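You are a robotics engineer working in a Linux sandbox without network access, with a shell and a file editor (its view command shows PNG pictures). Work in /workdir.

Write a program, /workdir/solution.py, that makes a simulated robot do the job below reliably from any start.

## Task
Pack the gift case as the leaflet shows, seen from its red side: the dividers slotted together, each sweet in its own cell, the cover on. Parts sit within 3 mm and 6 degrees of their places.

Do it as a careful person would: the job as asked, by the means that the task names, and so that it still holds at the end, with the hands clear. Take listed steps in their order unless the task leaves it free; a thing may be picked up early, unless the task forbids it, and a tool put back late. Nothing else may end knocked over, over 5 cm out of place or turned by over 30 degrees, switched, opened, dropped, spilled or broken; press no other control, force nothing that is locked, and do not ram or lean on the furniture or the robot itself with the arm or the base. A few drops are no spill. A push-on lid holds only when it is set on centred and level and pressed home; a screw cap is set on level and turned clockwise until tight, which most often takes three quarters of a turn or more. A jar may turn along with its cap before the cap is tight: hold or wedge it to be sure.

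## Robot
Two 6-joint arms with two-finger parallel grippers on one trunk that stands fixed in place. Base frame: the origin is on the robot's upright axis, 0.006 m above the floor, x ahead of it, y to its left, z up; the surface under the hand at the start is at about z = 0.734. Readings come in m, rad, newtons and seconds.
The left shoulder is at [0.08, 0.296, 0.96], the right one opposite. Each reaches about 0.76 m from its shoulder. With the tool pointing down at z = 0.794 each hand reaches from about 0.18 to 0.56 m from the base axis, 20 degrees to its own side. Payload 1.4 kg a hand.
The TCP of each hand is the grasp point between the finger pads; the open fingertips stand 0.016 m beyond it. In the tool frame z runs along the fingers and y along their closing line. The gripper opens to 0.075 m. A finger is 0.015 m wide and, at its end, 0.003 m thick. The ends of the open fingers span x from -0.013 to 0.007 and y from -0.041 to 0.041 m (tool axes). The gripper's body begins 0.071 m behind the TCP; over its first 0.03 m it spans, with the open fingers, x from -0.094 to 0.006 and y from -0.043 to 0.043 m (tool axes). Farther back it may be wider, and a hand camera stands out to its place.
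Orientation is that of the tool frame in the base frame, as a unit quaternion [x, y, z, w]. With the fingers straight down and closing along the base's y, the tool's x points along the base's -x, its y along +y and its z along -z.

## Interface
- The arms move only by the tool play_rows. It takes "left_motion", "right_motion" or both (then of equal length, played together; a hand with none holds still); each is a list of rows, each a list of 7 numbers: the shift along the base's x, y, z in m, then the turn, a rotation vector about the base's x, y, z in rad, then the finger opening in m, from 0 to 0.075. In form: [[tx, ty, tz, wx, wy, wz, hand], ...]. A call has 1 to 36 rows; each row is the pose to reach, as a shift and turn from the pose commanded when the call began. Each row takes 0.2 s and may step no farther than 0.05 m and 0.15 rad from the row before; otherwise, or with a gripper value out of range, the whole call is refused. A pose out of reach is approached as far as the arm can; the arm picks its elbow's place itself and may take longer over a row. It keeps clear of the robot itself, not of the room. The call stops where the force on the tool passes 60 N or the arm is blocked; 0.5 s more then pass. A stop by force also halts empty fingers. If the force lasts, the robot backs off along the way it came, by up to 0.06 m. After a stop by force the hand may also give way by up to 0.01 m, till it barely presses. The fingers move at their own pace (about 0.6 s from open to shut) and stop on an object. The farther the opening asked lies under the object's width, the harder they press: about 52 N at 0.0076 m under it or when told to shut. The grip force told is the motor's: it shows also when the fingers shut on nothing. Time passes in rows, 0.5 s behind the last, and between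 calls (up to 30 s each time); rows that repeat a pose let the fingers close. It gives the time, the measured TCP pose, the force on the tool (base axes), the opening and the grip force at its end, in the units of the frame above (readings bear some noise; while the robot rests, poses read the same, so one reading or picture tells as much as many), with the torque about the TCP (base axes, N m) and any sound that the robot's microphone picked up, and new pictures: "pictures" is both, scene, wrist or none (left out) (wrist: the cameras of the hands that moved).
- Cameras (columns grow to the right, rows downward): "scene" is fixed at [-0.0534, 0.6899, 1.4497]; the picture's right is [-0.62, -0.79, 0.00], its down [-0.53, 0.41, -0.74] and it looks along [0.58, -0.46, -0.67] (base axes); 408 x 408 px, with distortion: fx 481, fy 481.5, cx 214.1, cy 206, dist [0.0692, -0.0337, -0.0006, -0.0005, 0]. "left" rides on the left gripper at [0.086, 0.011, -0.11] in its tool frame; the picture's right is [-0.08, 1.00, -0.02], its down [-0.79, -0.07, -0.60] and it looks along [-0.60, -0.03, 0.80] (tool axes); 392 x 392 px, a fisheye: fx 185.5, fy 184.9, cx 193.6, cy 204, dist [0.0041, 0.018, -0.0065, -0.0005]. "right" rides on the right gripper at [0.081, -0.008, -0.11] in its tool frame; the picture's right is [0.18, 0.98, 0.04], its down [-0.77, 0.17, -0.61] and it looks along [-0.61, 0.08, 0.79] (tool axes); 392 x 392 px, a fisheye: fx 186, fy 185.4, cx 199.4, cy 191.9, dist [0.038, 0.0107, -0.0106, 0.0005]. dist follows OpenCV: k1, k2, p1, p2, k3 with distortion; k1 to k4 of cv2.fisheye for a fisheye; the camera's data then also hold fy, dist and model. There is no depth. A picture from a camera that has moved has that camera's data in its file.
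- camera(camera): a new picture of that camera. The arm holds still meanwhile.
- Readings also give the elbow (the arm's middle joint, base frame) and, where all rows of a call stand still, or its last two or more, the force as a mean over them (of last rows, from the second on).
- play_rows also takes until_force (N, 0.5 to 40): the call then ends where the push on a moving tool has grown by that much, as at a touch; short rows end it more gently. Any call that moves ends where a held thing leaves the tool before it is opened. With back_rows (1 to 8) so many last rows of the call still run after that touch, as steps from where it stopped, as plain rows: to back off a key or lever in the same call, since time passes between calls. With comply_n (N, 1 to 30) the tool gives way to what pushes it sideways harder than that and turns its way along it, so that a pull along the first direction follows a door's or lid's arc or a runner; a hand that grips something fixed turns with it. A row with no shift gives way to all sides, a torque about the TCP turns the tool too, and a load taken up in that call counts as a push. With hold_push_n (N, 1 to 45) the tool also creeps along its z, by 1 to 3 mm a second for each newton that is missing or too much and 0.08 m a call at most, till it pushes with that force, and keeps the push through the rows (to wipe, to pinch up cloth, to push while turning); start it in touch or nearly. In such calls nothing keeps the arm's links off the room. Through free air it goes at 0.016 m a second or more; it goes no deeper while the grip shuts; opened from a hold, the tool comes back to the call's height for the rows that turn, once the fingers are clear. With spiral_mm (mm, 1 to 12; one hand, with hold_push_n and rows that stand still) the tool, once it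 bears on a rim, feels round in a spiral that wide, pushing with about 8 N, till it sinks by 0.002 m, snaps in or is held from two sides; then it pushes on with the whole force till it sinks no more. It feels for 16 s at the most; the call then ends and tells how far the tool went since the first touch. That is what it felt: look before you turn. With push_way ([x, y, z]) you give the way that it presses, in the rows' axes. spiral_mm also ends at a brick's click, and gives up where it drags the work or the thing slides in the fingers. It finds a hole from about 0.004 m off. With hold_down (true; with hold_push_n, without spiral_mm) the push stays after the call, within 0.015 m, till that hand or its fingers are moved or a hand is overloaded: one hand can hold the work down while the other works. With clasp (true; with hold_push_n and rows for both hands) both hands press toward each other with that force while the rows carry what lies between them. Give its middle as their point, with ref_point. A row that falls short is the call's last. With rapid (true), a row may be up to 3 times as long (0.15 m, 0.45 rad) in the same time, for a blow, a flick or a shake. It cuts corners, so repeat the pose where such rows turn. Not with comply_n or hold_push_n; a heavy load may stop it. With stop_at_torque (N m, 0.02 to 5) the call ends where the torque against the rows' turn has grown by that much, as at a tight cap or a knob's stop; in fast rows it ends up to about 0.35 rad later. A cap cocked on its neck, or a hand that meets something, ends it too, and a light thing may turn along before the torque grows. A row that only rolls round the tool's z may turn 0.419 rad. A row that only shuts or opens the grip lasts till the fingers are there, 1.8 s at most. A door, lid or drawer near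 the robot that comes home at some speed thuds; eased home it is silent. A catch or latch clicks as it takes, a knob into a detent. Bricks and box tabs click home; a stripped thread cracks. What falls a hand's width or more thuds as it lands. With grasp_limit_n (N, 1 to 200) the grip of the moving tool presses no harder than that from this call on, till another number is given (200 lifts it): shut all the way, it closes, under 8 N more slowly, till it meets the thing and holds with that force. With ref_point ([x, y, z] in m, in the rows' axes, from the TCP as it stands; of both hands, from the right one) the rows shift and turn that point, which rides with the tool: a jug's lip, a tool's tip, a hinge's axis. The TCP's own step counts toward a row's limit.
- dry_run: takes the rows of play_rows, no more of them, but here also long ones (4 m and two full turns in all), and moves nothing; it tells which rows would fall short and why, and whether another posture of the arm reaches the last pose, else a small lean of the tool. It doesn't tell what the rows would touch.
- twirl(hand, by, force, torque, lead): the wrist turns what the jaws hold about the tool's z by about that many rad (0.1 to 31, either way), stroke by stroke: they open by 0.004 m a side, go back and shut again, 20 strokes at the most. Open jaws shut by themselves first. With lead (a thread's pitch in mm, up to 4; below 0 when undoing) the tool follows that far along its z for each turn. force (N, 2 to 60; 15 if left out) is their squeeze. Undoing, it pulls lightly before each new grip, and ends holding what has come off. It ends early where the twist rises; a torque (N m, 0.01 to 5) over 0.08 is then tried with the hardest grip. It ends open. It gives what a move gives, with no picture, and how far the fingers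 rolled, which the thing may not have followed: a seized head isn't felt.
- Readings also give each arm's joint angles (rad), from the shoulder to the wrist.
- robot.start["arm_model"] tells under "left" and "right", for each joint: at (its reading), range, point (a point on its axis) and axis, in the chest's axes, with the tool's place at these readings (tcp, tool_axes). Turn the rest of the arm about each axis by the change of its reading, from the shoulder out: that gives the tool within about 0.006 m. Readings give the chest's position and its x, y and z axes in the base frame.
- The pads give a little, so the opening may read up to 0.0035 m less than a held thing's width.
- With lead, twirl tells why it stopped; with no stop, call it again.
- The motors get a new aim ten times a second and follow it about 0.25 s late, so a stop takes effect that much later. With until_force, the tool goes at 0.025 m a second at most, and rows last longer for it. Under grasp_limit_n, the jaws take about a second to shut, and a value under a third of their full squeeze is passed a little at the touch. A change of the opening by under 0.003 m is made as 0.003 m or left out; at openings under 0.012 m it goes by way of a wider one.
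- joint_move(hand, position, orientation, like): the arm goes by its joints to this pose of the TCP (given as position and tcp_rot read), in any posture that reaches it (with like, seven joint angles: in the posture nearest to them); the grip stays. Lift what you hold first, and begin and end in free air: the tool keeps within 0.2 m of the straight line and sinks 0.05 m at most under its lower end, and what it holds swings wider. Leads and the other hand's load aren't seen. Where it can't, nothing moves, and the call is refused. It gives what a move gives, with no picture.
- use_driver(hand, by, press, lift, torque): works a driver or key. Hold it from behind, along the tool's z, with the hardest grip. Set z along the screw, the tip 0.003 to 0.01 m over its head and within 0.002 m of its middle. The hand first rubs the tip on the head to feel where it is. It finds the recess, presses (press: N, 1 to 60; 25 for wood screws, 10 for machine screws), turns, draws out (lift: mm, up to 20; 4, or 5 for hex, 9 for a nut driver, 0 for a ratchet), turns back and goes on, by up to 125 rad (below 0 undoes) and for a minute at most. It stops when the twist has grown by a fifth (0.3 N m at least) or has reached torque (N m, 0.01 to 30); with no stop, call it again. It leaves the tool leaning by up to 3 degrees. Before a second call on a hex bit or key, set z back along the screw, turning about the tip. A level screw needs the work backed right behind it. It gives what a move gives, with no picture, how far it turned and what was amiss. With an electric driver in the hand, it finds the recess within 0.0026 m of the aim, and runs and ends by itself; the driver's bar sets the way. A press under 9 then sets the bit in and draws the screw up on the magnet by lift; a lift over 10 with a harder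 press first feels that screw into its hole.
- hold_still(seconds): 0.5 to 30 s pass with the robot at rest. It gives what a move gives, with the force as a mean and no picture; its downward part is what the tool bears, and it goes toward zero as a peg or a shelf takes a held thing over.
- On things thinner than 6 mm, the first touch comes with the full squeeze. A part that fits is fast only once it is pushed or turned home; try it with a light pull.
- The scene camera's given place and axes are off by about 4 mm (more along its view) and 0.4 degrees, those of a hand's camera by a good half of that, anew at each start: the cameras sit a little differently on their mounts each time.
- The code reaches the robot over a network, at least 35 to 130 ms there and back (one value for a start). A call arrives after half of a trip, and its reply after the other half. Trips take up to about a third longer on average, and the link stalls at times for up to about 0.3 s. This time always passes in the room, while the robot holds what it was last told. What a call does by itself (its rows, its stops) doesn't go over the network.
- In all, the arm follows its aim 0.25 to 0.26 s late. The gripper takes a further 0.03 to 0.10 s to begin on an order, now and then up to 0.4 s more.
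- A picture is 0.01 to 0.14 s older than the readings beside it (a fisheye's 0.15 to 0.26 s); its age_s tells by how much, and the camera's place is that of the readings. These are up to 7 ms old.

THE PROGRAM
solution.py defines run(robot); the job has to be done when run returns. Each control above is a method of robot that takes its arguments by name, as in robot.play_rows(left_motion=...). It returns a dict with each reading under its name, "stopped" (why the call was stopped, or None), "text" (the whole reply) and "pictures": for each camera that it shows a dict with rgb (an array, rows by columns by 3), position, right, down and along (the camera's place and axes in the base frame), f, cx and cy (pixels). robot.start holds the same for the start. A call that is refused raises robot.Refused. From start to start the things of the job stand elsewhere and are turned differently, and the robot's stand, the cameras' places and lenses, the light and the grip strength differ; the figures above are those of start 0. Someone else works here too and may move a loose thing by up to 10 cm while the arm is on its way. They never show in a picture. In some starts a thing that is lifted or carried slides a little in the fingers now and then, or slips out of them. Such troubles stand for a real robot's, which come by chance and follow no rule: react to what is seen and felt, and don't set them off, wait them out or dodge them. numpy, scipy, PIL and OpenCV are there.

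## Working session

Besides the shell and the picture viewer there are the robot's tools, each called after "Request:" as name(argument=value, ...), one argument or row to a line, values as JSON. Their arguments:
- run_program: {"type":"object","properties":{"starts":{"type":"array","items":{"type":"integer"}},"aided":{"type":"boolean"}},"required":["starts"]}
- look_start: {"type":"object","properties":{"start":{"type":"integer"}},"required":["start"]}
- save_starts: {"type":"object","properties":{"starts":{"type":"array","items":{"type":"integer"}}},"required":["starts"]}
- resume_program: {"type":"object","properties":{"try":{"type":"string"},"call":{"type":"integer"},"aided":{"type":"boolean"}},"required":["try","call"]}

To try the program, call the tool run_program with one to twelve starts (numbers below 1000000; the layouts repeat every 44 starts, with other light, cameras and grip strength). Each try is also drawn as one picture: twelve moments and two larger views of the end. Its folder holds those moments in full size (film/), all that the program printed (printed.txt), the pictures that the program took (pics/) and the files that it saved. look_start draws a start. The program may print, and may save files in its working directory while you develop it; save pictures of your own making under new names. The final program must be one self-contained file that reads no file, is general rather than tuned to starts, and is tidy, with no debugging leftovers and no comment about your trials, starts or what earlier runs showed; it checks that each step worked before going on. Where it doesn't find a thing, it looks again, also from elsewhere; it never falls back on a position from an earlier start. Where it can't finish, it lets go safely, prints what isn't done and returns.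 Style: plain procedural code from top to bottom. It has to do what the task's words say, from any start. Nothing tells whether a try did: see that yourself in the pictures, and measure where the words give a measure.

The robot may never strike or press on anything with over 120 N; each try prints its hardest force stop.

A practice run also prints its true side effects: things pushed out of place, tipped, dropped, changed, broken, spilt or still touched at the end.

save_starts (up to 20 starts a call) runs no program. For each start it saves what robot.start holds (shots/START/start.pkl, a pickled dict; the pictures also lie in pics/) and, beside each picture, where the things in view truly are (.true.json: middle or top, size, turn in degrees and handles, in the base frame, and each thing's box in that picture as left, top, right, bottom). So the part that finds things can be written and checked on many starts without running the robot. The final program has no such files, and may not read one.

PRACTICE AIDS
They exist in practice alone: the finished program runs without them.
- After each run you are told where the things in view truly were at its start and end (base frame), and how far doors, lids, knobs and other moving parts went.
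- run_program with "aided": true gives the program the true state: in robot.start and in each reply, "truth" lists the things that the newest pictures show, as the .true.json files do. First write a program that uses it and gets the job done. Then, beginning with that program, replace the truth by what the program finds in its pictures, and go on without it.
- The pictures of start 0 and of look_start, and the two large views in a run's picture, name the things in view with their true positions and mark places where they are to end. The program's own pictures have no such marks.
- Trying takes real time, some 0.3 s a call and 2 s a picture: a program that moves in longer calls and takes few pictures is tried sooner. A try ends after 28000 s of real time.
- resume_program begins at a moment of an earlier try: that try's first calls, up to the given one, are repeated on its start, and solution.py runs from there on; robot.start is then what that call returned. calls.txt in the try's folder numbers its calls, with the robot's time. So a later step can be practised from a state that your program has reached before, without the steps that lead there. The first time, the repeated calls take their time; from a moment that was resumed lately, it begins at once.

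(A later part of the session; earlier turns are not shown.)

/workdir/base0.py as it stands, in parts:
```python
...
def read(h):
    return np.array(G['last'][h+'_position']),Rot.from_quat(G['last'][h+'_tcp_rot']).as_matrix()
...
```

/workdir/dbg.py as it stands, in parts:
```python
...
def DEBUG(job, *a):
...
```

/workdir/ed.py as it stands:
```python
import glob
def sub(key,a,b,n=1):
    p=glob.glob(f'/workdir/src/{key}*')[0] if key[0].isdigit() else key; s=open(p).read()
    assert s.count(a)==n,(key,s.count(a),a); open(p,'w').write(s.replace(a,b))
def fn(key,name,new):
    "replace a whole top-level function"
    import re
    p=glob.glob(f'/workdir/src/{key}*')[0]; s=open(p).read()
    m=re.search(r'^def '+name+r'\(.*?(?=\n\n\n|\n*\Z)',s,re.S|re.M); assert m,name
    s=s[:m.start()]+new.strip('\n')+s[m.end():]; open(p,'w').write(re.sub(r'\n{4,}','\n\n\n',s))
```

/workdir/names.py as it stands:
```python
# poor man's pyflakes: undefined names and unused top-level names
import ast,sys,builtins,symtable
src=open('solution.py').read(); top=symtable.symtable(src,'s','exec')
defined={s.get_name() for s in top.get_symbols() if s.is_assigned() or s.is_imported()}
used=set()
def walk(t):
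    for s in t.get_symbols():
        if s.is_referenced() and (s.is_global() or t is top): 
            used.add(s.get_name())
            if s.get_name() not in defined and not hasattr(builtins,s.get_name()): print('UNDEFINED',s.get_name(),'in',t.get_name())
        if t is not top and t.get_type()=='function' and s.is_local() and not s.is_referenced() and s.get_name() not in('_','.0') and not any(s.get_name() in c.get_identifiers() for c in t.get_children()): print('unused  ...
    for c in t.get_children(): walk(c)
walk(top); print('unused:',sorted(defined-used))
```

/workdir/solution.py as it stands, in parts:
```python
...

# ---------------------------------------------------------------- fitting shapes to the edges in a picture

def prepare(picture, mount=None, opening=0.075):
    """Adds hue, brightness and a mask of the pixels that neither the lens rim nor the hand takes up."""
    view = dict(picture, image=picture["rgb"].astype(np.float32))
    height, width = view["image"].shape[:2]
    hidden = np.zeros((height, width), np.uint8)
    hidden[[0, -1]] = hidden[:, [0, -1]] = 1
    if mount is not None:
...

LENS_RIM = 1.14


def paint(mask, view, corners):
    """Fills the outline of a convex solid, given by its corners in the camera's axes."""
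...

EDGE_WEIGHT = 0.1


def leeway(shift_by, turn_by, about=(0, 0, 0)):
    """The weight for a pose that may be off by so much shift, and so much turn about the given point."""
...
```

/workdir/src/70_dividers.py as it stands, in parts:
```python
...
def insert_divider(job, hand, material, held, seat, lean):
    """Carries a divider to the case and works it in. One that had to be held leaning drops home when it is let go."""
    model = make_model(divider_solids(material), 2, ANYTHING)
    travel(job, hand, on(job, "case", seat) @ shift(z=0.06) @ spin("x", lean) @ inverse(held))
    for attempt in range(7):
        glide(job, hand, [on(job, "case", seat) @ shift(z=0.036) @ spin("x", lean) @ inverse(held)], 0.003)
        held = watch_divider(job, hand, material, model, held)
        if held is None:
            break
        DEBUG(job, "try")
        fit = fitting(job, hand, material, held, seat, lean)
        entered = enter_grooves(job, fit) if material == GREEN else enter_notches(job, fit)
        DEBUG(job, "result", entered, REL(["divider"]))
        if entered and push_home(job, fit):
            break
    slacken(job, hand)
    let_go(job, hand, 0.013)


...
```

```bash
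cd /workdir && sed -n 520,1010p solution.py
```

```text
    """How the errors of an arm may be spread; over the table, the shift makes up for most of what the offsets do."""
    joints = joints_for(links, shift(0.42, -0.15 * links["side"], TABLE_HEIGHT + 0.06) @ pointing(0))[0]
    mix = np.eye(18)
    mix[:3, 6:12] = (tool_at(links, joints) - tool_at(links, joints + 1e-4 * np.eye(6)))[:, :3, 3].T / 1e-4
    mix *= np.r_[np.array([3, 3, 4]) * MM, np.array([0.35, 0.7, 0.5, 0.4, 0.6, 0.45, 2.8, 1.6, 2.6]) * DEG, SLACK]
    return mix @ mix.T


def begin(robot):
    """The record of all that is known about the robot and the job."""
    start, job = robot.start, {"robot": robot}
    for hand in HANDS:
        links, tool = arm_links(start, hand), read_pose(start, hand)
        job[hand] = {"links": links, "aim": tool, "synced": True, "joints": joints_for(links, tool)[0],
                     "opening": 0.075, "width": start[hand + "_grip_width"], "holding": False, "load": [],
                     "mount": inverse(tool) @ camera_pose(start["pictures"][hand])}
    job["state"] = np.r_[np.zeros(36), 1, TABLE_HEIGHT, np.zeros(12)]
    job["doubt"] = block_diag(*(arm_doubt(job[hand]["links"]) for hand in HANDS), 0.05 ** 2, 0.01 ** 2, np.zeros((12, 12)))
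    return job


def read_pose(reply, hand):
    return pose(Rotation.from_quat(reply[hand + "_tcp_rot"]).as_matrix(), reply[hand + "_position"])


def note_readings(job, reply):
    """Takes in new readings; the farther an arm has moved, the less is known of its play and flex."""
    for hand in HANDS:
        arm, k = job[hand], SLOT[hand] + 12 + np.arange(6)
        joints = joints_for(arm["links"], read_pose(reply, hand))[0]
        moved = joints - arm["joints"]
        arm.update(joints=joints, width=reply[hand + "_grip_width"], squeeze=reply[hand + "_gripper_force"])
        kept = np.exp(-np.linalg.norm(moved) / 1.6 - np.abs(moved) / (0.3 * DEG) * (BACKLASH > 0))
        play = np.clip(job["state"][k] - moved, np.minimum(-BACKLASH, kept * job["state"][k]), np.maximum(BACKLASH, kept * job["state"][k]))
        job["state"][k] = np.where(BACKLASH > 0, play, kept * job["state"][k])
        job["doubt"][k] *= kept[:, None]
        job["doubt"][:, k] *= kept
        job["doubt"][k, k] += (1 - kept ** 2) * SLACK ** 2


def suppose(job, thing, place, spread):
    """Forgets where a thing was, and starts anew from a rough place."""
    k = SLOT[thing] + np.arange(4)
    job["state"][k] = place
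    job["doubt"][k] = job["doubt"][:, k] = 0
    job["doubt"][k, k] = np.square(spread)


def place_of(job, thing):
    return job["state"][SLOT[thing]:SLOT[thing] + 4].copy()


def mm(job):
    """The length in m of one mm of the shapes."""
    return job["state"][SLOT["size"]] * MM


def thing_pose(job, thing, state=None):
    state = job["state"] if state is None else state
    x, y, z, yaw = state.T[SLOT[thing]:SLOT[thing] + 4]
    return shift(x, y, z + state.T[SLOT["table"]]) @ spin("z", yaw)


def on(job, thing, T):
    """A pose given in a thing's own axes and mm, in the base frame."""
    return thing_pose(job, thing) @ pose(T[..., :3, :3], T[..., :3, 3] * mm(job))


def within(job, thing, T):
    """A pose given in the base frame, in a thing's own axes and mm."""
    T = inverse(thing_pose(job, thing)) @ T
    return pose(T[:3, :3], T[:3, 3] / mm(job))


def joint_errors(job, hand, joints, state=None):
    """How far the joints truly stand from these readings; the tool's shift and turn fade as the arm stretches."""
    links, own = job[hand]["links"], (job["state"] if state is None else state)[..., SLOT[hand]:SLOT[hand] + 18]
    tool, nudge = tool_at(links, joints), from_six(1e-3 * own)
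    nudged = pose(nudge[..., :3, :3] @ tool[..., :3, :3], (tool + nudge)[..., :3, 3])
    moved = (joints_for(links, nudged)[0] - joints) / 1e-3
    return moved / np.maximum(abs(moved).max(-1, keepdims=True) / 0.15, 1) + own[..., 6:12] + own[..., 12:]


def tool_pose(job, hand, joints=None, state=None):
    """Where the tool truly is at these joint readings."""
    joints = job[hand]["joints"] if joints is None else joints
    return tool_at(job[hand]["links"], joints + joint_errors(job, hand, joints, state))


def joints_at(job, hand, T):
    """The joint readings at which the tool truly has this pose, and the room left there."""
    links = job[hand]["links"]
    true, room = joints_for(links, T)
    q = true
    for _ in range(6):
        q = true - joint_errors(job, hand, np.clip(q, links["low"], links["high"]))
    return q, np.minimum(room, 0.2 * np.minimum(q - links["low"], links["high"] - q).min(-1))


def eye_pose(job, view, state=None):
    return tool_pose(job, view["hand"], view["joints"], state) @ job[view["hand"]]["mount"]


def pixels(job, view, points):
    return project(view, carry(inverse(eye_pose(job, view)), points))


def locate(job, view, thing, model, least=0.35, hints=(), again=True):
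    """Fits a thing's model to the newest view and, if it is found there, corrects the estimates: in two steps if by much.

    The fit begins where the thing should be, and at each hint, which is a pose in the thing's own axes.
    """
    states = job["state"] + 1e-5 * np.eye(len(job["state"]) + 1, len(job["state"]), -1)
    seen = inverse(eye_pose(job, view, states)) @ thing_pose(job, thing, states)
    seen[:, :3, 3] /= states[:, [SLOT["size"]]]
    H = to_six(inverse(seen[0]) @ seen[1:]).T / 1e-5
    doubt = H @ job["doubt"] @ H.T + depth_doubt(model, seen[0])
    stiffness, loose = (np.linalg.inv(doubt + np.linalg.inv(leeway(a * MM, b * DEG))) for a, b in ((0.25, 0.25), (1.2, 0.35)))
    fit = max((fit_pose(view, model, seen[0], loose, hint) for hint in (np.eye(4), *hints)), key=lambda fit: fit["share"])
    found = bool(fit["share"] >= least and (model["around"] != CLUTTER or shows_colour(view, model, fit["pose"])))
    if found:
        gain, left = job["doubt"] @ H.T @ stiffness, np.linalg.inv(stiffness + fit["information"])
        learnt, miss = np.linalg.inv(stiffness) - left, to_six(inverse(seen[0]) @ fit["pose"])
        job["state"] += gain @ left @ (loose + fit["information"]) @ miss
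        if again and np.linalg.norm(miss[3:]) > 1.5 * DEG:
            locate(job, view, thing, model, least, again=False)
        else:
            job["doubt"] -= gain @ (learnt + learnt.T) / 2 @ gain.T
    return found


# ---------------------------------------------------------------- moving and looking

# How far a joint's aim may lead it without moving it (rad), and the torque that it gives for more lead (N m / rad).
FRICTION = np.array([0.003, 0.008, 0.008, 0.008, 0.004, 0.004])
JOINT_STIFFNESS = np.array([80, 80, 80, 10, 10, 10])
FINGER_STEP = 3 * MM


class Trouble(Exception):
    """A step could not be done."""


def rows_of(arm, poses):
    aim = arm["aim"]
    turns = turn_vector(poses[:, :3, :3] @ aim[:3, :3].T)
    return np.c_[poses[:, :3, 3] - aim[:3, 3], turns, np.full(len(poses), arm["opening"])].tolist()


def in_steps(links, path):
    """The tool poses after the first of these joint readings, with more put in where a step is too long for one row."""
    poses = tool_at(links, path)
    counts = np.linalg.norm(to_six(inverse(poses[:-1]) @ poses[1:]) / np.repeat([0.046, 0.14], 3), axis=1).astype(int) + 2
    return tool_at(links, np.concatenate([np.linspace(a, b, count)[1:] for a, b, count in zip(path, path[1:], counts)]))


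def mean_squeeze(job, hand):
    """The grip's force, as a mean of readings."""
    readings = []
    for _ in range(5):
        note_readings(job, job["robot"].hold_still(seconds=0.5))
        readings.append(job[hand]["squeeze"])
    return np.mean(readings)


def play(job, hand, path, opening=None, **options):
    """Moves a hand through these joint readings, one row each. Tells whether it got to the end."""
    arm, links = job[hand], job[hand]["links"]
    run_up = np.linspace(aimed_joints(job, hand), path[0], int(abs(path[0] - aimed_joints(job, hand)).max() / 0.02) + 2)[:-1]
    poses = in_steps(links, np.clip(np.r_[run_up, path, path[-1:]], links["low"] + 0.003, links["high"] - 0.003))
    arm["opening"] = arm["opening"] if opening is None else min(opening, 0.075)
    for part in np.array_split(poses, (len(poses) + 35) // 36):
        reply = job["robot"].play_rows(**{hand + "_motion": rows_of(arm, part)}, **options)
        note_readings(job, reply)
        arm["aim"] = part[-1]
        arm["holding"] = arm["holding"] and (arm["squeeze"] > 0.35 or mean_squeeze(job, hand) > 0.17) and arm["width"] > 1 * MM
        if reply["stopped"] or "out of reach" in reply["text"]:
            for halted in HANDS if reply["stopped"] else [hand]:
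                job[halted].update(aim=read_pose(reply, halted), synced=False)
            rest = path[abs(path - arm["joints"]).max(1).argmin() + 1:]
            false_alarm = arm["holding"] and "left the tool" in reply["text"]
            return false_alarm and (len(rest) == 0 or play(job, hand, rest, **options))
    return True


def aimed_joints(job, hand):
    return joints_for(job[hand]["links"], job[hand]["aim"])[0]


def aimed_pose(job, hand):
    return tool_pose(job, hand, aimed_joints(job, hand))


def between(A, B, step):
    """Poses along the straight way from A to B, at most a step apart."""
    way, spun = B[:3, 3] - A[:3, 3], turn_vector(B[:3, :3] @ A[:3, :3].T)
    count = int(max(np.linalg.norm(way), 0.3 * np.linalg.norm(spun)) / step) + 1
    share = np.arange(1, count + 1)[:, None] / count
    return pose(turn(share * spun) @ A[:3, :3], A[:3, 3] + share * way)


def glide(job, hand, targets, step=0.012, **options):
    """Moves the tool along straight lines through the target poses."""
    corners = [aimed_pose(job, hand), *targets]
    poses = np.concatenate([between(A, B, step) for A, B in zip(corners, corners[1:])])
    return play(job, hand, joints_at(job, hand, poses)[0], **options)


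def ease(job, hand, target):
    """Goes on slowly to a pose, leading the joints by as much as they trail now."""
    lead = aimed_joints(job, hand) - job[hand]["joints"]
    return play(job, hand, joints_at(job, hand, between(tool_pose(job, hand), target, 0.004))[0] + lead)


def rise(job, hand, height, step=0.006):
    return glide(job, hand, [shift(z=height) @ tool_pose(job, hand)], step)


def grip(job, hand, opening, rows=4, **options):
    """Opens or shuts the fingers with the arm at rest."""
    play(job, hand, np.tile(aimed_joints(job, hand), (rows, 1)), opening, **options)


def seize(job, hand, force, thinnest, thickest):
    """Shuts the fingers, and tells whether they came to rest on something of the expected thickness."""
    grip(job, hand, 0, 8, grasp_limit_n=force)
    job[hand]["holding"] = thinnest < job[hand]["width"] < thickest
    return job[hand]["holding"]


def pinch(job, hand, width, wide):
    """Grips a frail thing with the last of the fingers' smallest step, where they are slowest, and tighter if need be.

    Only part of that step is asked for: it is made in full, and the motor doesn't press on to get there.
    """
    for opening in width - np.arange(7) * 0.4 * MM:
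        grip(job, hand, opening + FINGER_STEP, 1)
        grip(job, hand, job[hand]["width"] - 0.7 * FINGER_STEP, 1)
        if mean_squeeze(job, hand) > 0.42:
            job[hand]["holding"] = True
            return True
        grip(job, hand, wide, 1)
    return False


def slacken(job, hand):
    """Takes the strain out of the joints."""
    joints = job[hand]["joints"]
    play(job, hand, np.tile(np.clip(aimed_joints(job, hand), joints - FRICTION, joints + FRICTION), (2, 1)))


def let_go(job, hand, opening):
    """Opens the fingers and draws them up. The case may have been nudged within its play."""
    job[hand].update(holding=False, load=[])
    k = SLOT["case"] + np.arange(4)
    job["doubt"][k, k] += np.square([0.5 * MM, 0.5 * MM, 0, 0.2 * DEG])
    grip(job, hand, opening)
    rise(job, hand, 0.05)


def travel(job, hand, target, **options):
    """Swings the arm by its joints, through free air, without sinking on the way."""
    arm = job[hand]
    if not arm["synced"]:
        here = tool_at(arm["links"], arm["joints"])
        try:
            note_readings(job, job["robot"].joint_move(
                hand=hand, position=here[:3, 3].tolist(), orientation=Rotation.from_matrix(here[:3, :3]).as_quat().tolist(),
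                like=np.insert(arm["joints"], 2, 0).tolist()))
            arm["aim"], arm["synced"] = here, True
        except job["robot"].Refused:
            pass
    first, last = aimed_joints(job, hand), joints_at(job, hand, target)[0]
    sketch = tool_at(arm["links"], np.linspace(first, last, 11))
    count = int(15 * np.linalg.norm(to_six(inverse(sketch[:-1]) @ sketch[1:]) / np.repeat([0.042, 0.13], 3), axis=1).max()) + 2
    share = np.arange(1, count + 1) / count
    share = share ** 2 * (3 - 2 * share)
    path = first + share[:, None] * (last - first)
    poses = tool_at(arm["links"], path)
    poses[:, 2, 3] = np.maximum(poses[:, 2, 3], np.interp(share, [0, 1], sketch[[0, -1], 2, 3]))
    raised, room = joints_for(arm["links"], poses)
    return play(job, hand, np.where(room[:, None] > 0, raised, path), **options)


def steer(job, hand, target, limits, tries=5):
    """Works the soft joints toward a pose until the tool is within so much of it, sideways, upward and in its turn."""
    for attempt in range(tries + 1):
        tool = tool_pose(job, hand)
        off = target[:3, 3] - tool[:3, 3]
        errors = np.hypot(*off[:2]), abs(off[2]), np.linalg.norm(to_six(inverse(tool) @ target)[3:])
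        if np.all(np.less(errors, limits)):
            return True
        wanted = joints_at(job, hand, target)[0]
        lead = np.clip(aimed_joints(job, hand) - wanted + 0.8 * (wanted - job[hand]["joints"]), -0.035, 0.035)
        if attempt == tries or not play(job, hand, (wanted + lead)[None]):
            return False


def look(job, hand):
    """A new picture from a hand's camera."""
    arm = job[hand]
    view = prepare(job["robot"].camera(camera=hand)["pictures"][hand], arm["mount"], arm["width"])
    view.update(hand=hand, joints=arm["joints"])
    return view


def park(job, hand):
    side = 1 if hand == "left" else -1
    spot = shift(0.25, 0.45 * side, 1.0) @ pointing(0.5 * side)
    if np.linalg.norm((tool_pose(job, hand) - spot)[:3, 3]) > 0.03:
        travel(job, hand, spot)


def make_way(job, hand):
    job["working"] = hand
    park(job, "left" if hand == "right" else "right")


def viewpoint(job, hand, point, distance, swing, least_slant):
    """The tool pose within reach from which the camera looks most steeply at a point, clear of the fingers."""
    way = point - job[hand]["links"]["root"]
    slant, turned = (a.ravel() for a in np.meshgrid(np.arange(least_slant, 57, 4) * DEG, swing * np.array([1, 0.5, 0])))
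    yaw = np.arctan2(way[1], way[0]) + turned
    eye = point + distance * np.c_[-np.sin(slant) * np.cos(yaw), -np.sin(slant) * np.sin(yaw), np.cos(slant)]
    tools = shift(*eye.T) @ pointing(yaw, slant - 12 * DEG) @ shift(*-job[hand]["mount"][:3, 3])
    room = joints_at(job, hand, tools)[1]
    if room.max() < 0.004 and distance < 0.5:
        return viewpoint(job, hand, point, distance + 0.04, swing, least_slant)
    return tools[np.argmin(slant - np.abs(turned) - 1000 * np.minimum(room, 0.004))]


def past_load(job, view):
    """The view without the pixels that the thing in the hand takes up."""
    arm, hidden = job[view["hand"]], np.zeros(view["free"].shape, np.uint8)
    for corners in arm["load"]:
        paint(hidden, view, carry(inverse(arm["mount"]), corners))
    return dict(view, free=view["free"] * (1 - cv2.dilate(hidden, np.ones((5, 5), np.uint8))))


def fit_held(job, view, model, held, stiffness):
    """Fits a thing that is in or near the fingers; its poses are in tool axes."""
    mount, size = job[view["hand"]]["mount"], mm(job) / MM
    expected = inverse(mount) @ held
    expected[:3, 3] /= size
    loose = np.linalg.inv(np.linalg.inv(stiffness) + depth_doubt(model, expected))
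    fit = fit_pose(view, model, expected, loose)
    seen = expected @ from_six(np.linalg.solve(stiffness, loose @ to_six(inverse(expected) @ fit["pose"])))
    return dict(fit, pose=mount @ pose(seen[:3, :3], seen[:3, 3] * size))


# ---------------------------------------------------------------- finding things by their colours

def resemblance(looks, look, spread):
    return 1 / (1 + ((((looks - look) / spread) ** 2).sum(-1) / 4) ** 3)


def likeness(looks, trait):
    """Near 1 where the looks have this trait, or are those of this material, and near 0 elsewhere."""
    warm = np.clip((looks[..., 0] - looks[..., 1] - 0.2) / 0.25, 0, 1)
    if trait in ("warm", "plain"):
        return warm if trait == "warm" else 1 - warm
    if trait == "red":
        return np.clip((looks[..., 0] + 0.3 * np.minimum(looks[..., 1], 0) - 0.25) / 0.3, 0, 1)
    if trait == "green":
        return np.clip((-looks[..., 0] - 0.05) / 0.25, 0, 1)
    if trait == "yellow":
        return np.clip(-looks[..., 1] / 0.3, -0.3, 1)
    if trait == SEAL:
        return np.clip((-looks[..., 1] - 0.5) / 0.4, 0, 1) * resemblance(looks[..., :1], 0.1 - 0.08 * looks[..., 1:2], 0.1)
    if trait == RUM:
        reddish = np.interp(looks[..., 0] + 0.2 * looks[..., 1], [0.09, 0.2, 0.6, 0.85], [0, 1, 1, 0])
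        return reddish * np.interp(looks[..., 2], [-1.05, -0.7], [1, 0])
    narrowing = [0.4, 0.4, 1] if trait in (BEEHIVE, PUNCH, MARZIPAN) else 1
    return resemblance(looks, MATERIALS[trait, 0], MATERIALS[trait, 2] * narrowing)


def pattern_of(thing, x, y):
    """How a thing looks from above (mm): a height, and the areas where a trait counts for or against it."""
    r, square = np.hypot(x, y), np.maximum(abs(x), abs(y))
    if thing == "case":
        return 18, [("warm", 1, abs(square - 88) < 6), ("warm", -0.7, square < 68), ("warm", -0.7, abs(square - 115) < 6)]
    if thing == "rack":
        out = np.maximum(abs(x) - RACK_SIZE[0] / 2, abs(y) - RACK_SIZE[1] / 2)
        return 12, [("warm", 0.5, out < 0), ("plain", -0.5, out < -15), ("plain", 0.5, abs(out - 14) < 8)]
    if thing == "cover":
        return COVER_TOP, [(SEAL, 1, r < 9), ("warm", -1, abs(r - 24) < 5), ("warm", -2, abs(r - 50) < 15)]
    if thing == "band":
        return COVER_PLATE - 1, [("yellow", 3, abs(square - 92) < 4), ("yellow", -3, abs(abs(square - 92) - 7) < 3)]
    if thing == JAM:
        return 25, [("red", 0.6, r < 7), (BISCUIT, 0.5, abs(r - 13.5) < 2), ("red", -2, abs(r - 17) < 4)]
    inner = 11 if thing == RUM else 13.5
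    return 25 if thing == PUNCH else 20, [(thing, 1, r < inner), (thing, -1.5, abs(r - inner - 10) < 3)]


def search(job, views, thing, centre=(0.48, 0), reach=(0.36, 0.66), most=1, floor=0.0):
    """The likeliest places of a thing within reach of a point, as rows of score, x, y and heading."""
    pixel, half, yaws = {"case": (4, 47, range(-45, 45, 5)), "rack": (4, 37, range(-90, 90, 4)),
                         "band": (2, 72, range(-45, 45, 2))}.get(thing, (2, 33, [0]))
    u, v = np.mgrid[-half:half + 1, -half:half + 1] * pixel
    height, areas = pattern_of(thing, u, v)
    counts = (np.ones(2) * reach / mm(job) / pixel).astype(int) + half
    x, y = np.mgrid[-counts[0]:counts[0] + 1, -counts[1]:counts[1] + 1] * pixel * mm(job) + np.reshape(centre[:2], (2, 1, 1))
    points = np.stack([x, y, np.full(x.shape, job["state"][SLOT["table"]] + floor + height * mm(job))], -1)
    maps, total = {trait: 0 for trait, _, _ in areas}, 1e-12
    for view in views:
        uv, steep = pixels(job, view, points), unit(eye_pose(job, view)[:3, 3] - points)[..., 2]
        weight, looks = sample(view["free"], uv) * (steep > 0.3) * steep ** 12, sample(view["looks"], uv)
        maps, total = {trait: maps[trait] + weight * likeness(looks, trait) for trait in maps}, total + weight
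    scores, shapes = [], np.outer(np.exp(1j * np.radians(yaws)), (0.9, 0.96, 1.02, 1.08) if thing == "case" else 1).ravel()
    for shape in shapes:
        areas = pattern_of(thing, ((u + 1j * v) / shape).real, ((u + 1j * v) / shape).imag)[1]
        scores.append(sum(cv2.filter2D(maps[trait] / total, -1, worth * area / area.sum()) for trait, worth, area in areas))
    score, places = np.full(x.shape, -1.0), []
    score[half:-half, half:-half] = np.max(scores, 0)[half:-half, half:-half]
    score[np.min([np.linalg.norm((points - job[hand]["links"]["root"])[..., :2], axis=2) for hand in HANDS], 0) > 0.78] = -1
    if thing in SYMBOLS:
        walls_and_blocks = abs(abs(carry(inverse(thing_pose(job, "case")), points)[..., :2]).max(2) / mm(job) - 100) < 26
        score[walls_and_blocks] = -1
    for _ in range(most):
        i, j = np.unravel_index(score.argmax(), score.shape)
        places.append([score[i, j], x[i, j], y[i, j], np.angle(shapes[np.argmax([s[i, j] for s in scores])])])
        score[np.hypot(x - x[i, j], y - y[i, j]) < 0.0005 * pixel * half] = -1
    return np.array(places)


# Looks of the packing card's symbols against their background: of the least red part and of the reddest part.
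SYMBOLS = {BEEHIVE: [[0.25, -0.58, -0.55], [0.32, -0.62, -0.68]], PUNCH: [[0.36, 0.22, -0.1], [0.46, 0.29, -0.25]],
           JAM: [[0.08, 0.04, 0.05], [0.95, -0.2, -1.0]], RUM: [[0.16, -0.12, -1.45], [0.26, -0.12, -1.55]],
           MARZIPAN: [[-0.25, -0.47, -0.33], [-0.21, -0.45, -0.36]]}


def read_grid(view, middle, axes):
    """How well each kind suits each cell, for grids over this strip with these level and upward axes."""
    cells = (np.arange(-1, 2) + 1j * (np.arange(3)[:, None] + 0.72))[..., None] / 3
    spots = cells + np.r_[(0.12 + 0.12j) * 1j ** np.arange(4), 0.0175 * np.sqrt(np.arange(1, 26)) * np.exp(2.4j * np.arange(25))]
    points = middle + np.einsum("rcsk,nkj->nrcsj", np.stack([spots.real, spots.imag], -1), axes)
    uv = project(view, points @ camera_pose(view)[:3, :3])
    around, inside = np.split(sample(view["looks"], uv), [4], 3)
    paper = np.median(around, (1, 2, 3), keepdims=True)
    inside = np.take_along_axis(inside - paper, np.argsort(inside[..., :1], 3), 3)
    parts = np.stack([inside[..., 1:9, :].mean(3), inside[..., -5:, :].mean(3)], 3).clip([-0.35, -0.85, -1.7], [1, 0.33, 1])
    fits = [resemblance(parts, looks, [0.06, 0.22, 0.17] + 0.2 * np.linalg.norm(looks, axis=1)[:, None]) for looks in SYMBOLS.values()]
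    return np.prod(fits, -1) * resemblance(around, paper, [0.1, 0.25, 0.25]).mean(-1) * sample(view["free"], uv).mean(-1) ** 2


def read_card(view):
    """The kinds on the packing card, by rows from its red side and from left to right; None if they can't be told.

    Each long red patch is tried as the level strip at the foot of the grid, with the card leaning back by any angle.
    """
    count, labels = cv2.connectedComponents(((likeness(view["looks"], "red") > 0.6) * view["free"]).astype(np.uint8))
    random, best, order = np.random.default_rng(0), 0.4, None
    for label in range(1, count):
        sights = rays(view, np.argwhere(labels == label)[:, ::-1]) @ camera_pose(view)[:3, :3].T
        if len(sights) < 60 or sights[:, 2].max() > -0.1:
            continue
        strip = sights / -sights[:, 2:]
        along = np.linalg.svd(strip - strip.mean(0), full_matrices=False)[2][0]
        along *= np.sign(np.cross(along, strip.mean(0))[2])
        ends = np.percentile((strip - strip.mean(0)) @ along, [0.5, 99.5])
        guesses = np.c_[-np.linspace(0, 1.5, 16)[:, None] * along, np.full((16, 2), 0.97)]
        for spread in (0.08, 0.04, 0.02):
            guesses = random.normal(random.choice(guesses, 500), spread * np.array([1, 1, 1, 0.5, 0.5]))
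            tilts = turn(guesses[:, :3])
            axes = np.stack([tilts @ along, tilts[..., 2]], 1) * (ends[1] - ends[0]) * guesses[:, 3:, None]
            fits = read_grid(view, strip.mean(0) + ends.mean() * along, axes)
            ranks = np.argsort(-fits.max(0).sum((1, 2)))
            guesses, fits = guesses[ranks[:5]], fits[:, ranks[0]]
        second, first = np.sort(fits, 0)[-2:]
        sureness = first.mean() * ((first - second) / (first + 0.1)).min()
        if sureness > best and len(np.unique(fits.argmax(0))) == len(SYMBOLS):
            best, order = sureness, np.array(list(SYMBOLS))[fits.argmax(0)]
    return order


# ---------------------------------------------------------------- getting to know the scene

# Poses high over the table, from which the cameras take in all that the arms can reach: hand, x, y, yaw and pitch.
LOOKOUTS = [("left", 0.42, 0.3, 0, 0), ("left", 0.45, 0.33, 0, 28), ("right", 0.44, -0.03, 10, 18),
            ("right", 0.42, -0.3, 0, 0), ("right", 0.45, -0.33, 0, 28), ("left", 0.44, 0.05, -10, 18)]


def look_round(job, turned=0.0):
    views = []
    for hand in HANDS:
        park(job, hand)
    for hand, x, y, yaw, pitch in LOOKOUTS:
        travel(job, hand, shift(x, y, 1.0) @ pointing(yaw * DEG + turned, pitch * DEG), opening=0.075)
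        views.append(look(job, hand))
    return views
```

```bash
cd /workdir && grep -v '^ *DEBUG(' src/65_survey.py; grep -v '^ *DEBUG(' src/80_sweets.py
```

```text
# ---------------------------------------------------------------- getting to know the scene

# Poses high over the table, from which the cameras take in all that the arms can reach: hand, x, y, yaw and pitch.
LOOKOUTS = [("left", 0.42, 0.3, 0, 0), ("left", 0.45, 0.33, 0, 28), ("right", 0.44, -0.03, 10, 18),
            ("right", 0.42, -0.3, 0, 0), ("right", 0.45, -0.33, 0, 28), ("left", 0.44, 0.05, -10, 18)]


def look_round(job, turned=0.0):
    views = []
    for hand in HANDS:
        park(job, hand)
    for hand, x, y, yaw, pitch in LOOKOUTS:
        travel(job, hand, shift(x, y, 1.0) @ pointing(yaw * DEG + turned, pitch * DEG), opening=0.075)
        views.append(look(job, hand))
    return views


def look_at(job, hand, point, distance, swing=0.0, slant=16):
    make_way(job, hand)
    travel(job, hand, viewpoint(job, hand, point, distance, swing, slant))
    return look(job, hand)


def best_eye(job, hand, point):
    """This hand, unless it is too far away to look down on a point and the other one is clearly nearer."""
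    away = {one: np.linalg.norm((point - job[one]["links"]["root"])[:2]) for one in HANDS}
    return min(HANDS, key=lambda one: max(away[one], 0.5) + 0.04 * (one != hand))


def calibrate_mount(job, hand, views):
    """Finds where the camera truly sits from the fingertips, which alone stay sharp in the mean of its pictures."""
    own, mount = [view for view in views if view["hand"] == hand], job[hand]["mount"]
    mean = prepare(dict(own[0], rgb=np.mean([view["rgb"] for view in own], 0)))
    fingers = make_model(fingertip_solids(job[hand]["width"] / MM), 1.5, ANYTHING)
    fit = fit_pose(mean, fingers, inverse(mount), leeway(2.5 * MM, 0.15 * DEG, mount[:3, 3]))
    if fit["share"] > 0.4:
        job[hand]["mount"] = inverse(fit["pose"])


def rack_model(job):
    standing = [placed(divider_solids(material), slot_pose(slot)) for slot, material in job["racked"].items()]
    return make_model(sum(standing, rack_solids()))


def case_and_dividers(job):
    seated = [DIVIDER_SEATS[number] for number in job["packed"]]
    return sum((placed(divider_solids(material), seat) for material, seat in seated), case_solids())


def case_and_contents(job):
    feet = [within(job, "case", shift(*sweet["point"]))[:3, 3] for sweet in job["sweets"] if in_case(job, sweet["point"])]
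    return case_and_dividers(job) + [(lathe([(19, 0), (19, 26)], 8) + foot, OTHER) for foot in feet]


def case_model(job):
    return make_model(case_and_contents(job))


def in_case(job, point):
    return abs(within(job, "case", shift(*point))[:2, 3]).max() < CASE_OUTER


def find(job, views, thing, model, **where):
    """Searches the views for the case or the rack, and tells whether its model fits at one of the likeliest places."""
    for score, x, y, yaw in search(job, views, thing, most=2, **where):
        if score > 0.45:
            suppose(job, thing, [x, y, 0, yaw], [0.012, 0.012, 0, 4 * DEG])
            if any(locate(job, view, thing, model, 0.45) for view in by_steepness(job, views, thing_pose(job, thing)[:3, 3])[:2]):
                return True
    return False


def sight_case(job, view):
    """Locates the empty case wherever a search shows it: an arm that has seen little of it may be far off."""
    place = place_of(job, "case")
    _, x, y, yaw = search(job, [view], "case", place, 0.12)[0]
    hint = spin("z", -place[3]) @ shift(x - place[0], y - place[1]) @ spin("z", place[3] + wrap(yaw - place[3], np.pi / 2))
    return locate(job, view, "case", case_model(job), 0.55, [hint])


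def find_case(job, view):
    """Searches a view for the case, then checks from near by with both arms, which also shows their errors and its red side."""
    before, views = {key: job[key].copy() for key in ("state", "doubt")}, []
    if find(job, [view], "case", case_model(job)):
        for hand in HANDS:
            for distance, swing in ((0.27, 0), (0.19, 1), (0.19, -1)):
                view = look_at(job, hand, thing_pose(job, "case")[:3, 3], distance, swing)
                views += [view] * sight_case(job, view)
    if len(views) < 5:
        job.update(before)
        return False
    strip = box([1 - CASE_OUTER], range(-55, 56, 5), [CASE_STEP - 1]) * mm(job)
    sides = np.array([carry(on(job, "case", spin("z", k * np.pi / 2)), strip) for k in range(4)])
    redness = sum(likeness(sample(view["looks"], pixels(job, view, sides)), "red").mean(1) for view in views)
    job["state"][SLOT["case"] + 3] += redness.argmax() * np.pi / 2
    return True


def steepness(job, view, point):
    """The sine of the angle at which a view looks down on a point, or 0 if the point is hidden there."""
    free = sample(view["free"], pixels(job, view, point + lathe([(0, 20), (12, 20)], 4) * MM))
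    return free.min() * unit(eye_pose(job, view)[:3, 3] - point)[2]


def by_steepness(job, views, point):
    return sorted(views, key=lambda view: -steepness(job, view, point))


def read_order(job):
    """Looks out over the table, this way and that, until the packing card can be read."""
    for hand, side in (("right", 1), ("left", -1)):
        make_way(job, hand)
        for y, yaw, pitch in ((-0.03, 5, 58), (-0.15, -10, 55), (0.05, 25, 55), (-0.25, 0, 45), (-0.3, -30, 55)):
            travel(job, hand, shift(0.5, side * y, 1.0) @ pointing(side * yaw * DEG, pitch * DEG))
            order = read_card(look(job, hand))
            if order is not None:
                return order
    raise Trouble("the packing card can't be read")


def note_sweets(job, views, **where):
    """Finds again the sweets that are lost, and the loose ones that should show; any that is missing stays lost."""
    for sweet in job["sweets"]:
        searched = not where or abs(sweet["point"] - where["centre"])[:2].max() < where["reach"] - 0.01
        if searched and not in_case(job, sweet["point"]):
            sweet["lost"] |= max(steepness(job, view, sweet["point"]) for view in views) > 0.6
    known = [sweet["point"] for sweet in job["sweets"] if not sweet["lost"]]
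    for kind in {sweet["kind"] for sweet in job["sweets"] if sweet["lost"]}:
        sweets = [sweet for sweet in job["sweets"] if sweet["lost"] and sweet["kind"] == kind]
        places = search(job, views, kind, most=4, **where)
        merits = np.full((len(sweets), len(places) + len(sweets)), 0.25)
        for merit, sweet in zip(merits, sweets):
            gaps = np.array([np.linalg.norm(places[:, 1:3] - point[:2], axis=1) for point in [sweet["point"], *known, *sweet["not at"]]])
            unlikely = np.interp(gaps[0], [0.012, 0.018, 0.2, 0.3], [0, 0.15, 0.2, 0.45])
            merit[:len(places)] = (places[:, 0] - unlikely) * (gaps[1:] > 0.03).all(0)
        for sweet, k in zip(sweets, linear_sum_assignment(-merits)[1]):
            if k < len(places):
                sweet["point"][:2], sweet["lost"] = places[k, 1:3], False


def survey(job):
    """Finds all the parts and the packing order."""
    job.update(packed=set(), sweets=[], racked={}, visited=[])
    views = look_round(job)
    for hand in HANDS:
        calibrate_mount(job, hand, views)
    for turned in (0.4, -0.4, None):
        if any(find_case(job, view) for view in views[::-1]):
            break
        if turned is None:
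            raise Trouble("the case is not to be found")
        views = look_round(job, turned)
    job["order"] = read_order(job)
    table = job["state"][SLOT["table"]]
    tray = np.median([search(job, views, kind)[0, 1:3] for kind in SYMBOLS], 0)
    job["sweets"] = [{"kind": kind, "point": np.r_[tray, table + TRAY_FLOOR * mm(job)], "lost": True, "not at": [], "cell": None}
                     for kind in job["order"].ravel()]
    note_sweets(job, views)
    _, x, y, yaw = search(job, views, "rack")[0]
    suppose(job, "rack", [x, y, 0, yaw], [0.012, 0.012, 0, 4 * DEG])
    job["cover"] = np.r_[search(job, views, "cover")[0, 1:3], table]


# ---------------------------------------------------------------- sweets

# The opening (mm) at which the fingers just hold each kind; the softer it is, the more it gives.
SWEET_GRIPS = {BEEHIVE: 34.1, RUM: 34.1, JAM: 34.9, MARZIPAN: 34.3, PUNCH: 33.8}
SAME_CELL = 0.014


def cell_point(job, cell):
    row, column = cell
    return on(job, "case", shift((row - 1) * CELL, (1 - column) * CELL, CASE_FLOOR))[:3, 3]


def sweet_model(job, sweet, T):
    """The model of a sweet at a pose in the base frame, with the things near it that may hide part of it."""
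    near = case_and_dividers(job)
    for other in job["sweets"]:
        if other is not sweet and not other["lost"]:
            near += placed(sweet_solids(other["kind"]), within(job, "case", shift(*other["point"])))
    near = [(corners, CLUTTER) for corners, _ in placed(near, inverse(within(job, "case", T)))
            if (corners.min(0) < 50).all() and (corners.max(0) > [-50, -50, 13]).all()]
    return make_model(sweet_solids(sweet["kind"]) + near, 3, CLUTTER)


def sweet_hold(job, pitch):
    """The tool's pose from the foot of a sweet: low enough to hold it, high enough not to drag a divider up."""
    return shift(z=12.5 * mm(job) + 2 * MM) @ pointing(0, pitch) @ shift(z=2 * MM - FINGERTIP)


def clearance(job, sweet, tools, opening):
    """How far the fingers keep from the cells' walls and from the other sweets."""
    outline = [[x, side * (opening / 2 / MM + thick), 16 - up] for up, thick in ((0, 3), (8, 4), (16, 5), (24, 6.5), (32, 8), (48, 15))
               for x in (6, -up / 2, -6 - 0.9 * up) for side in (1, -1)]
    points = np.array(outline) * MM @ np.swapaxes(tools[..., :3, :3], -1, -2) + tools[..., None, :3, 3]
    X = carry(inverse(thing_pose(job, "case")), points) / mm(job)
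    square = abs(X[..., :2]).max(-1)
    aside = np.where(square < 1.5 * CELL, (CELL - DIVIDER_THICKNESS) / 2 - abs(wrap(X[..., :2], CELL)).max(-1), square - CASE_OUTER)
    gaps = [np.maximum(aside, X[..., 2] - CASE_TOP - 1)]
    for other in job["sweets"]:
        if other is not sweet:
            X = (points - other["point"]) / mm(job)
            gaps.append(np.maximum(np.hypot(X[..., 0], X[..., 1]) - SWEET_RADIUS, X[..., 2] - SWEET_HEIGHT))
    return np.min(gaps, (0, -1)) * mm(job)


def sweet_opening(job, point):
    return 35 * mm(job) + (2 if in_case(job, point) else 4) * FINGER_STEP


def plan_sweet(job, sweet, source, goal, hands=HANDS):
    """The best way to carry a sweet upright between two points: its cost, the hand, its pitch and its yaw at both ends."""
    pitch, yaw = np.meshgrid(np.arange(0, 49, 4) * DEG, np.arange(-120, 121, 7.5) * DEG + place_of(job, "case")[3], indexing="ij")
    plans = []
    for hand in hands:
        costs = []
        for point in (source, goal):
            tools = shift(*point) @ spin("z", yaw) @ sweet_hold(job, pitch)
            joints, room = joints_at(job, hand, tools)
            room = np.minimum(room, joints_at(job, hand, shift(z=0.05) @ tools)[1])
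            tight = np.maximum(4 - clearance(job, sweet, tools, sweet_opening(job, point)) / MM, 0)
            twist = abs(joints[..., 4] - np.pi / 2) + 0.3 * abs(joints[..., 5])
            costs.append(0.15 * tight ** 2 + twist + 150 * np.maximum(0.03 - room, 0) + 2000 * (room < 0.006))
        if np.linalg.norm(goal - source) <= SAME_CELL:
            costs = [np.mean(costs, 0)] * 2
        total = costs[0].min(1) + costs[1].min(1) + ((pitch[:, 0] / DEG - 12) / 15) ** 2 + 2 * (hand != job["working"])
        best = total.argmin()
        plans.append((total[best], hand, pitch[best, 0], *(yaw[best, cost[best].argmin()] for cost in costs)))
    return min(plans)


def next_move(job, sweet, cell, hands=HANDS):
    """Where to carry a sweet next, and how: to its cell, or to an empty one from where the other hand can take it on."""
    source, goal = sweet["point"], cell_point(job, cell)
    plan = plan_sweet(job, sweet, source, goal, hands)
    moves = [(plan[0], goal, plan)]
    if plan[0] > 25:
        for between_cell in np.ndindex(3, 3):
            stop = cell_point(job, between_cell)
            if min(np.linalg.norm(other["point"] - stop) for other in job["sweets"]) > 0.03:
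                plan = plan_sweet(job, sweet, source, stop, hands)
                cost = plan[0] + plan_sweet(job, sweet, stop, goal)[0] + 10 * (job["order"][between_cell] == sweet["kind"])
                moves.append((cost, stop, plan))
    return min(moves, key=lambda move: move[0])


def stands_there(job, view, sweet):
    """Makes a sweet the item, and tells whether its model fits near its recorded place."""
    floor, doubt = (CASE_FLOOR, 0) if in_case(job, sweet["point"]) else (TRAY_FLOOR, 1 * MM)
    suppose(job, "item", [*sweet["point"][:2], floor * mm(job), 0], [4 * MM, 4 * MM, doubt, 0])
    sweet["lost"] = not locate(job, view, "item", sweet_model(job, sweet, thing_pose(job, "item")), 0.55)
    if not sweet["lost"]:
        sweet["point"], sweet["not at"] = thing_pose(job, "item")[:3, 3], []
    return not sweet["lost"]


def seek_elsewhere(job, sweet):
    sweet["lost"], sweet["not at"] = True, sweet["not at"][-1:] + [sweet["point"].copy()]
    note_sweets(job, look_round(job))


def spot_sweet(job, hand, sweet):
    """Looks down on a sweet. Tells whether it stands about where it should; if not, it is searched for."""
    expected = sweet["point"].copy()
    for distance, swing in ((0.18, 0), (0.2, 0.7), (0.28, -0.7)):
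        view = look_at(job, best_eye(job, hand, expected), expected + [0, 0, 0.015], distance, swing)
        if in_case(job, expected):
            locate(job, view, "case", case_model(job))
            if stands_there(job, view, sweet):
                return True
        sweet["lost"] = True
        note_sweets(job, [view], centre=expected, reach=0.16)
        if np.linalg.norm(sweet["point"] - expected) > 0.025:
            return False
        if stands_there(job, view, sweet):
            return True
    seek_elsewhere(job, sweet)
    return False


def measure_sweet(job, hand, sweet):
    """Looks at a sweet in its cell from other sides too, till two views agree or one is outvoted."""
    places = [within(job, "case", shift(*sweet["point"]))[:3, 3]]
    for swing in (0.8, -0.8):
        view = look_at(job, best_eye(job, hand, sweet["point"]), sweet["point"] + [0, 0, 0.015], 0.17, swing, 24)
        locate(job, view, "case", case_model(job))
        if stands_there(job, view, sweet):
            places.append(within(job, "case", shift(*sweet["point"]))[:3, 3])
            if np.ptp(places, axis=0).max() < 1.2:
                break
    sweet.update(point=on(job, "case", shift(*np.median(places, 0)))[:3, 3], lost=False)


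def take_sweet(job, hand, sweet, yaw, pitch):
    """Grips the item softly; gives its pose in tool axes, or None."""
    def grasp(height):
        return shift(z=height) @ thing_pose(job, "item") @ spin("z", yaw) @ sweet_hold(job, pitch)

    def look_again():
        view = look(job, hand)
        if in_case(job, sweet["point"]):
            locate(job, view, "case", case_model(job))
        return locate(job, view, "item", sweet_model(job, sweet, thing_pose(job, "item")), 0.5)

    opening = sweet_opening(job, sweet["point"])
    make_way(job, hand)
    travel(job, hand, grasp(0.055), opening=opening, grasp_limit_n=200)
    glide(job, hand, [grasp(0.03)])
    if look_again():
        steer(job, hand, grasp(0.017), (1.2 * MM, 2.5 * MM, 1 * DEG), 3)
        ease(job, hand, grasp(0.001))
        look_again()
        if (tool_pose(job, hand) - grasp(0))[2, 3] < 6 * MM:
            steer(job, hand, grasp(0), (1.2 * MM, 0.8 * MM, 1 * DEG), 3)
            if pinch(job, hand, SWEET_GRIPS[sweet["kind"]] * mm(job), opening):
                held = inverse(tool_pose(job, hand)) @ thing_pose(job, "item") @ spin("z", yaw)
                return shift(y=-held[1, 3]) @ held
    let_go(job, hand, opening)
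    return None


def watch_sweet(job, hand, sweet, held):
    """Looks at the sweet in the hand and at the case under it; gives its pose in tool axes."""
    view, model = look(job, hand), sweet_model(job, sweet, tool_pose(job, hand) @ held)
    fit = fit_held(job, view, model, held, leeway(np.array([1, 0.4, 1.5]) * MM, np.array([0.2, 0.2, 0.01]) * DEG))
    held = fit["pose"] if fit["share"] > 0.5 else held
    job[hand]["load"] = [carry(held, lathe([(SWEET_RADIUS, 0), (SWEET_RADIUS, SWEET_HEIGHT)], 8) * mm(job))]
    locate(job, past_load(job, view), "case", case_model(job), 0.3)
    return held


def put_sweet(job, hand, sweet, held, goal, yaw):
    """Brings the gripped sweet to just over a point on the floor of the case, unless it slips out on the way."""
    def over(height):
        return shift(z=height) @ thing_pose(job, "case") @ spot @ inverse(held)

    def slipped():
        sweet["point"][:2] = (tool_pose(job, hand) @ held)[:2, 3]
        return not job[hand]["holding"]

    spot = inverse(thing_pose(job, "case")) @ shift(*goal) @ spin("z", yaw)
    if np.linalg.norm(goal - sweet["point"]) > SAME_CELL:
        rise(job, hand, 0.055, 0.004)
        if slipped():
            return
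        travel(job, hand, over(0.05))
        if slipped():
            return
        glide(job, hand, [over(0.036)], 0.004)
        held = watch_sweet(job, hand, sweet, held)
        steer(job, hand, over(0.025), (1.5 * MM, 3 * MM, 1 * DEG))
        if slipped():
            return
        ease(job, hand, over(0.006))
    else:
        steer(job, hand, over(0.004), (1 * MM, 1.5 * MM, 1.5 * DEG), 4)
    held = watch_sweet(job, hand, sweet, held)
    for height in (0.0025, 0.004):
        if slipped() or steer(job, hand, over(height), (0.6 * MM, 1.5 * MM, 1.5 * DEG), 4):
            break


def pack_sweet(job, cell, tolerance):
    """Brings a sweet of the right kind to a cell, and shifts it there until it is seen to stand in the middle."""
    kind = job["order"][cell]
    choice = [sweet for sweet in job["sweets"] if sweet["cell"] == cell]
    choice = choice or [sweet for sweet in job["sweets"] if sweet["kind"] == kind and sweet["cell"] is None]
    sweet = min(choice, key=lambda sweet: next_move(job, sweet, cell)[0] + 500 * sweet["lost"])
    sweet["cell"], misses, empty_grips = cell, [], 0
    for attempt in range(18):
        hand = next_move(job, sweet, cell)[2][1]
        if not spot_sweet(job, hand, sweet):
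            continue
        if np.linalg.norm(sweet["point"] - cell_point(job, cell)) < SAME_CELL:
            measure_sweet(job, hand, sweet)
            misses.append((sweet["point"] - cell_point(job, cell)) * [1, 1, 0])
            off = np.linalg.norm(misses[-1])
            if off < tolerance + 0.15 * MM * len(misses):
                return
            if len(misses) >= 8 and off < 6 * MM:
                print(f"A sweet stays {off / MM:.0f} mm from the middle of its cell.")
                return
        cost, goal, (_, _, pitch, yaw, goal_yaw) = next_move(job, sweet, cell, [hand])
        held = take_sweet(job, hand, sweet, yaw, pitch) if cost < 1000 else None
        empty_grips += held is None
        if held is not None:
            put_sweet(job, hand, sweet, held, goal - np.clip(0.3 * sum(misses[1:]), -2 * MM, 2 * MM), goal_yaw)
            let_go(job, hand, 35 * mm(job) + 5 * MM)
        elif empty_grips % 3 == 0 and not misses:
            seek_elsewhere(job, sweet)
    raise Trouble("a sweet could not be found, reached or set in its cell")
```

```bash
cd /workdir && cat > e.py <<'E'
from ed import *
sub('30','LENS_RIM = 1.14\n\n\n','')
sub('30','EDGE_WEIGHT = 0.1\n\n\n','')
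sub('30','''edges in a picture

def prepare''','''edges in a picture

# Where a fisheye's picture ends (in focal lengths from its middle), and what one edge point counts for.
LENS_RIM = 1.14
EDGE_WEIGHT = 0.1


def prepare''')
E
PYTHONPATH=. python3 e.py
cat > build.sh <<'E'
#!/bin/bash
# build.sh dev [extra files] | final
cd /workdir
if [ "$1" = final ]; then cat src/[0-9]*.py | grep -v '^ *DEBUG(' | sed 's/, "edges": edges, "near": near\[0\]//' > solution.py; else shift; cat src/[0-9]*.py "$@" dbg.py > solution.py; fi
python3 -m py_compile solution.py && wc -l solution.py
E
./build.sh final && python3 names.py; grep -n '"edges"\|"near"' solution.py; python3 - <<'E'
import re
L=open('/workdir/solution.py').read().split('\n')
print(max(map(len,L)), sum(len(l)>130 for l in L))
E
mkdir -p bak/src_059 && cp src/*.py bak/src_059/
```

```text
1886 solution.py
unused local method in sample
unused local grid in sample
unused local y in box
unused local z in box
unused local angles in lathe
unused local most in make_model
unused local T in placed
unused local wall in mitred_walls
unused local block in case_solids
unused local notched in divider_solids
unused local tip in fingertip_solids
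unused local opening in hand_solids
unused local keep in chosen
unused local uv in edge_slopes
unused local step in glide
unused local looks in search
unused local parts in read_grid
unused local job in best_eye
unused local point in best_eye
unused local strip in find_case
unused local tray in survey
unused local hand in fitting
unused local held in fitting
unused local seat in fitting
unused local lean in fitting
unused local pivot in fitting
unused local seat in straighten
unused local attempt in insert_divider
unused local spotted in pack_divider
unused local opening in clearance
unused local kind in pack_sweet
unused local attempt in pack_sweet
unused: ['run']
147 9
```

```bash
cd /workdir && cat > e.py <<'E'
from ed import *
sub('70','for attempt in range(7):','for _ in range(7):')
sub('80','for attempt in range(18):','for _ in range(18):')
E
PYTHONPATH=. python3 e.py; ./build.sh final; cp src/*.py bak/src_059/
```

```text
1886 solution.py
```

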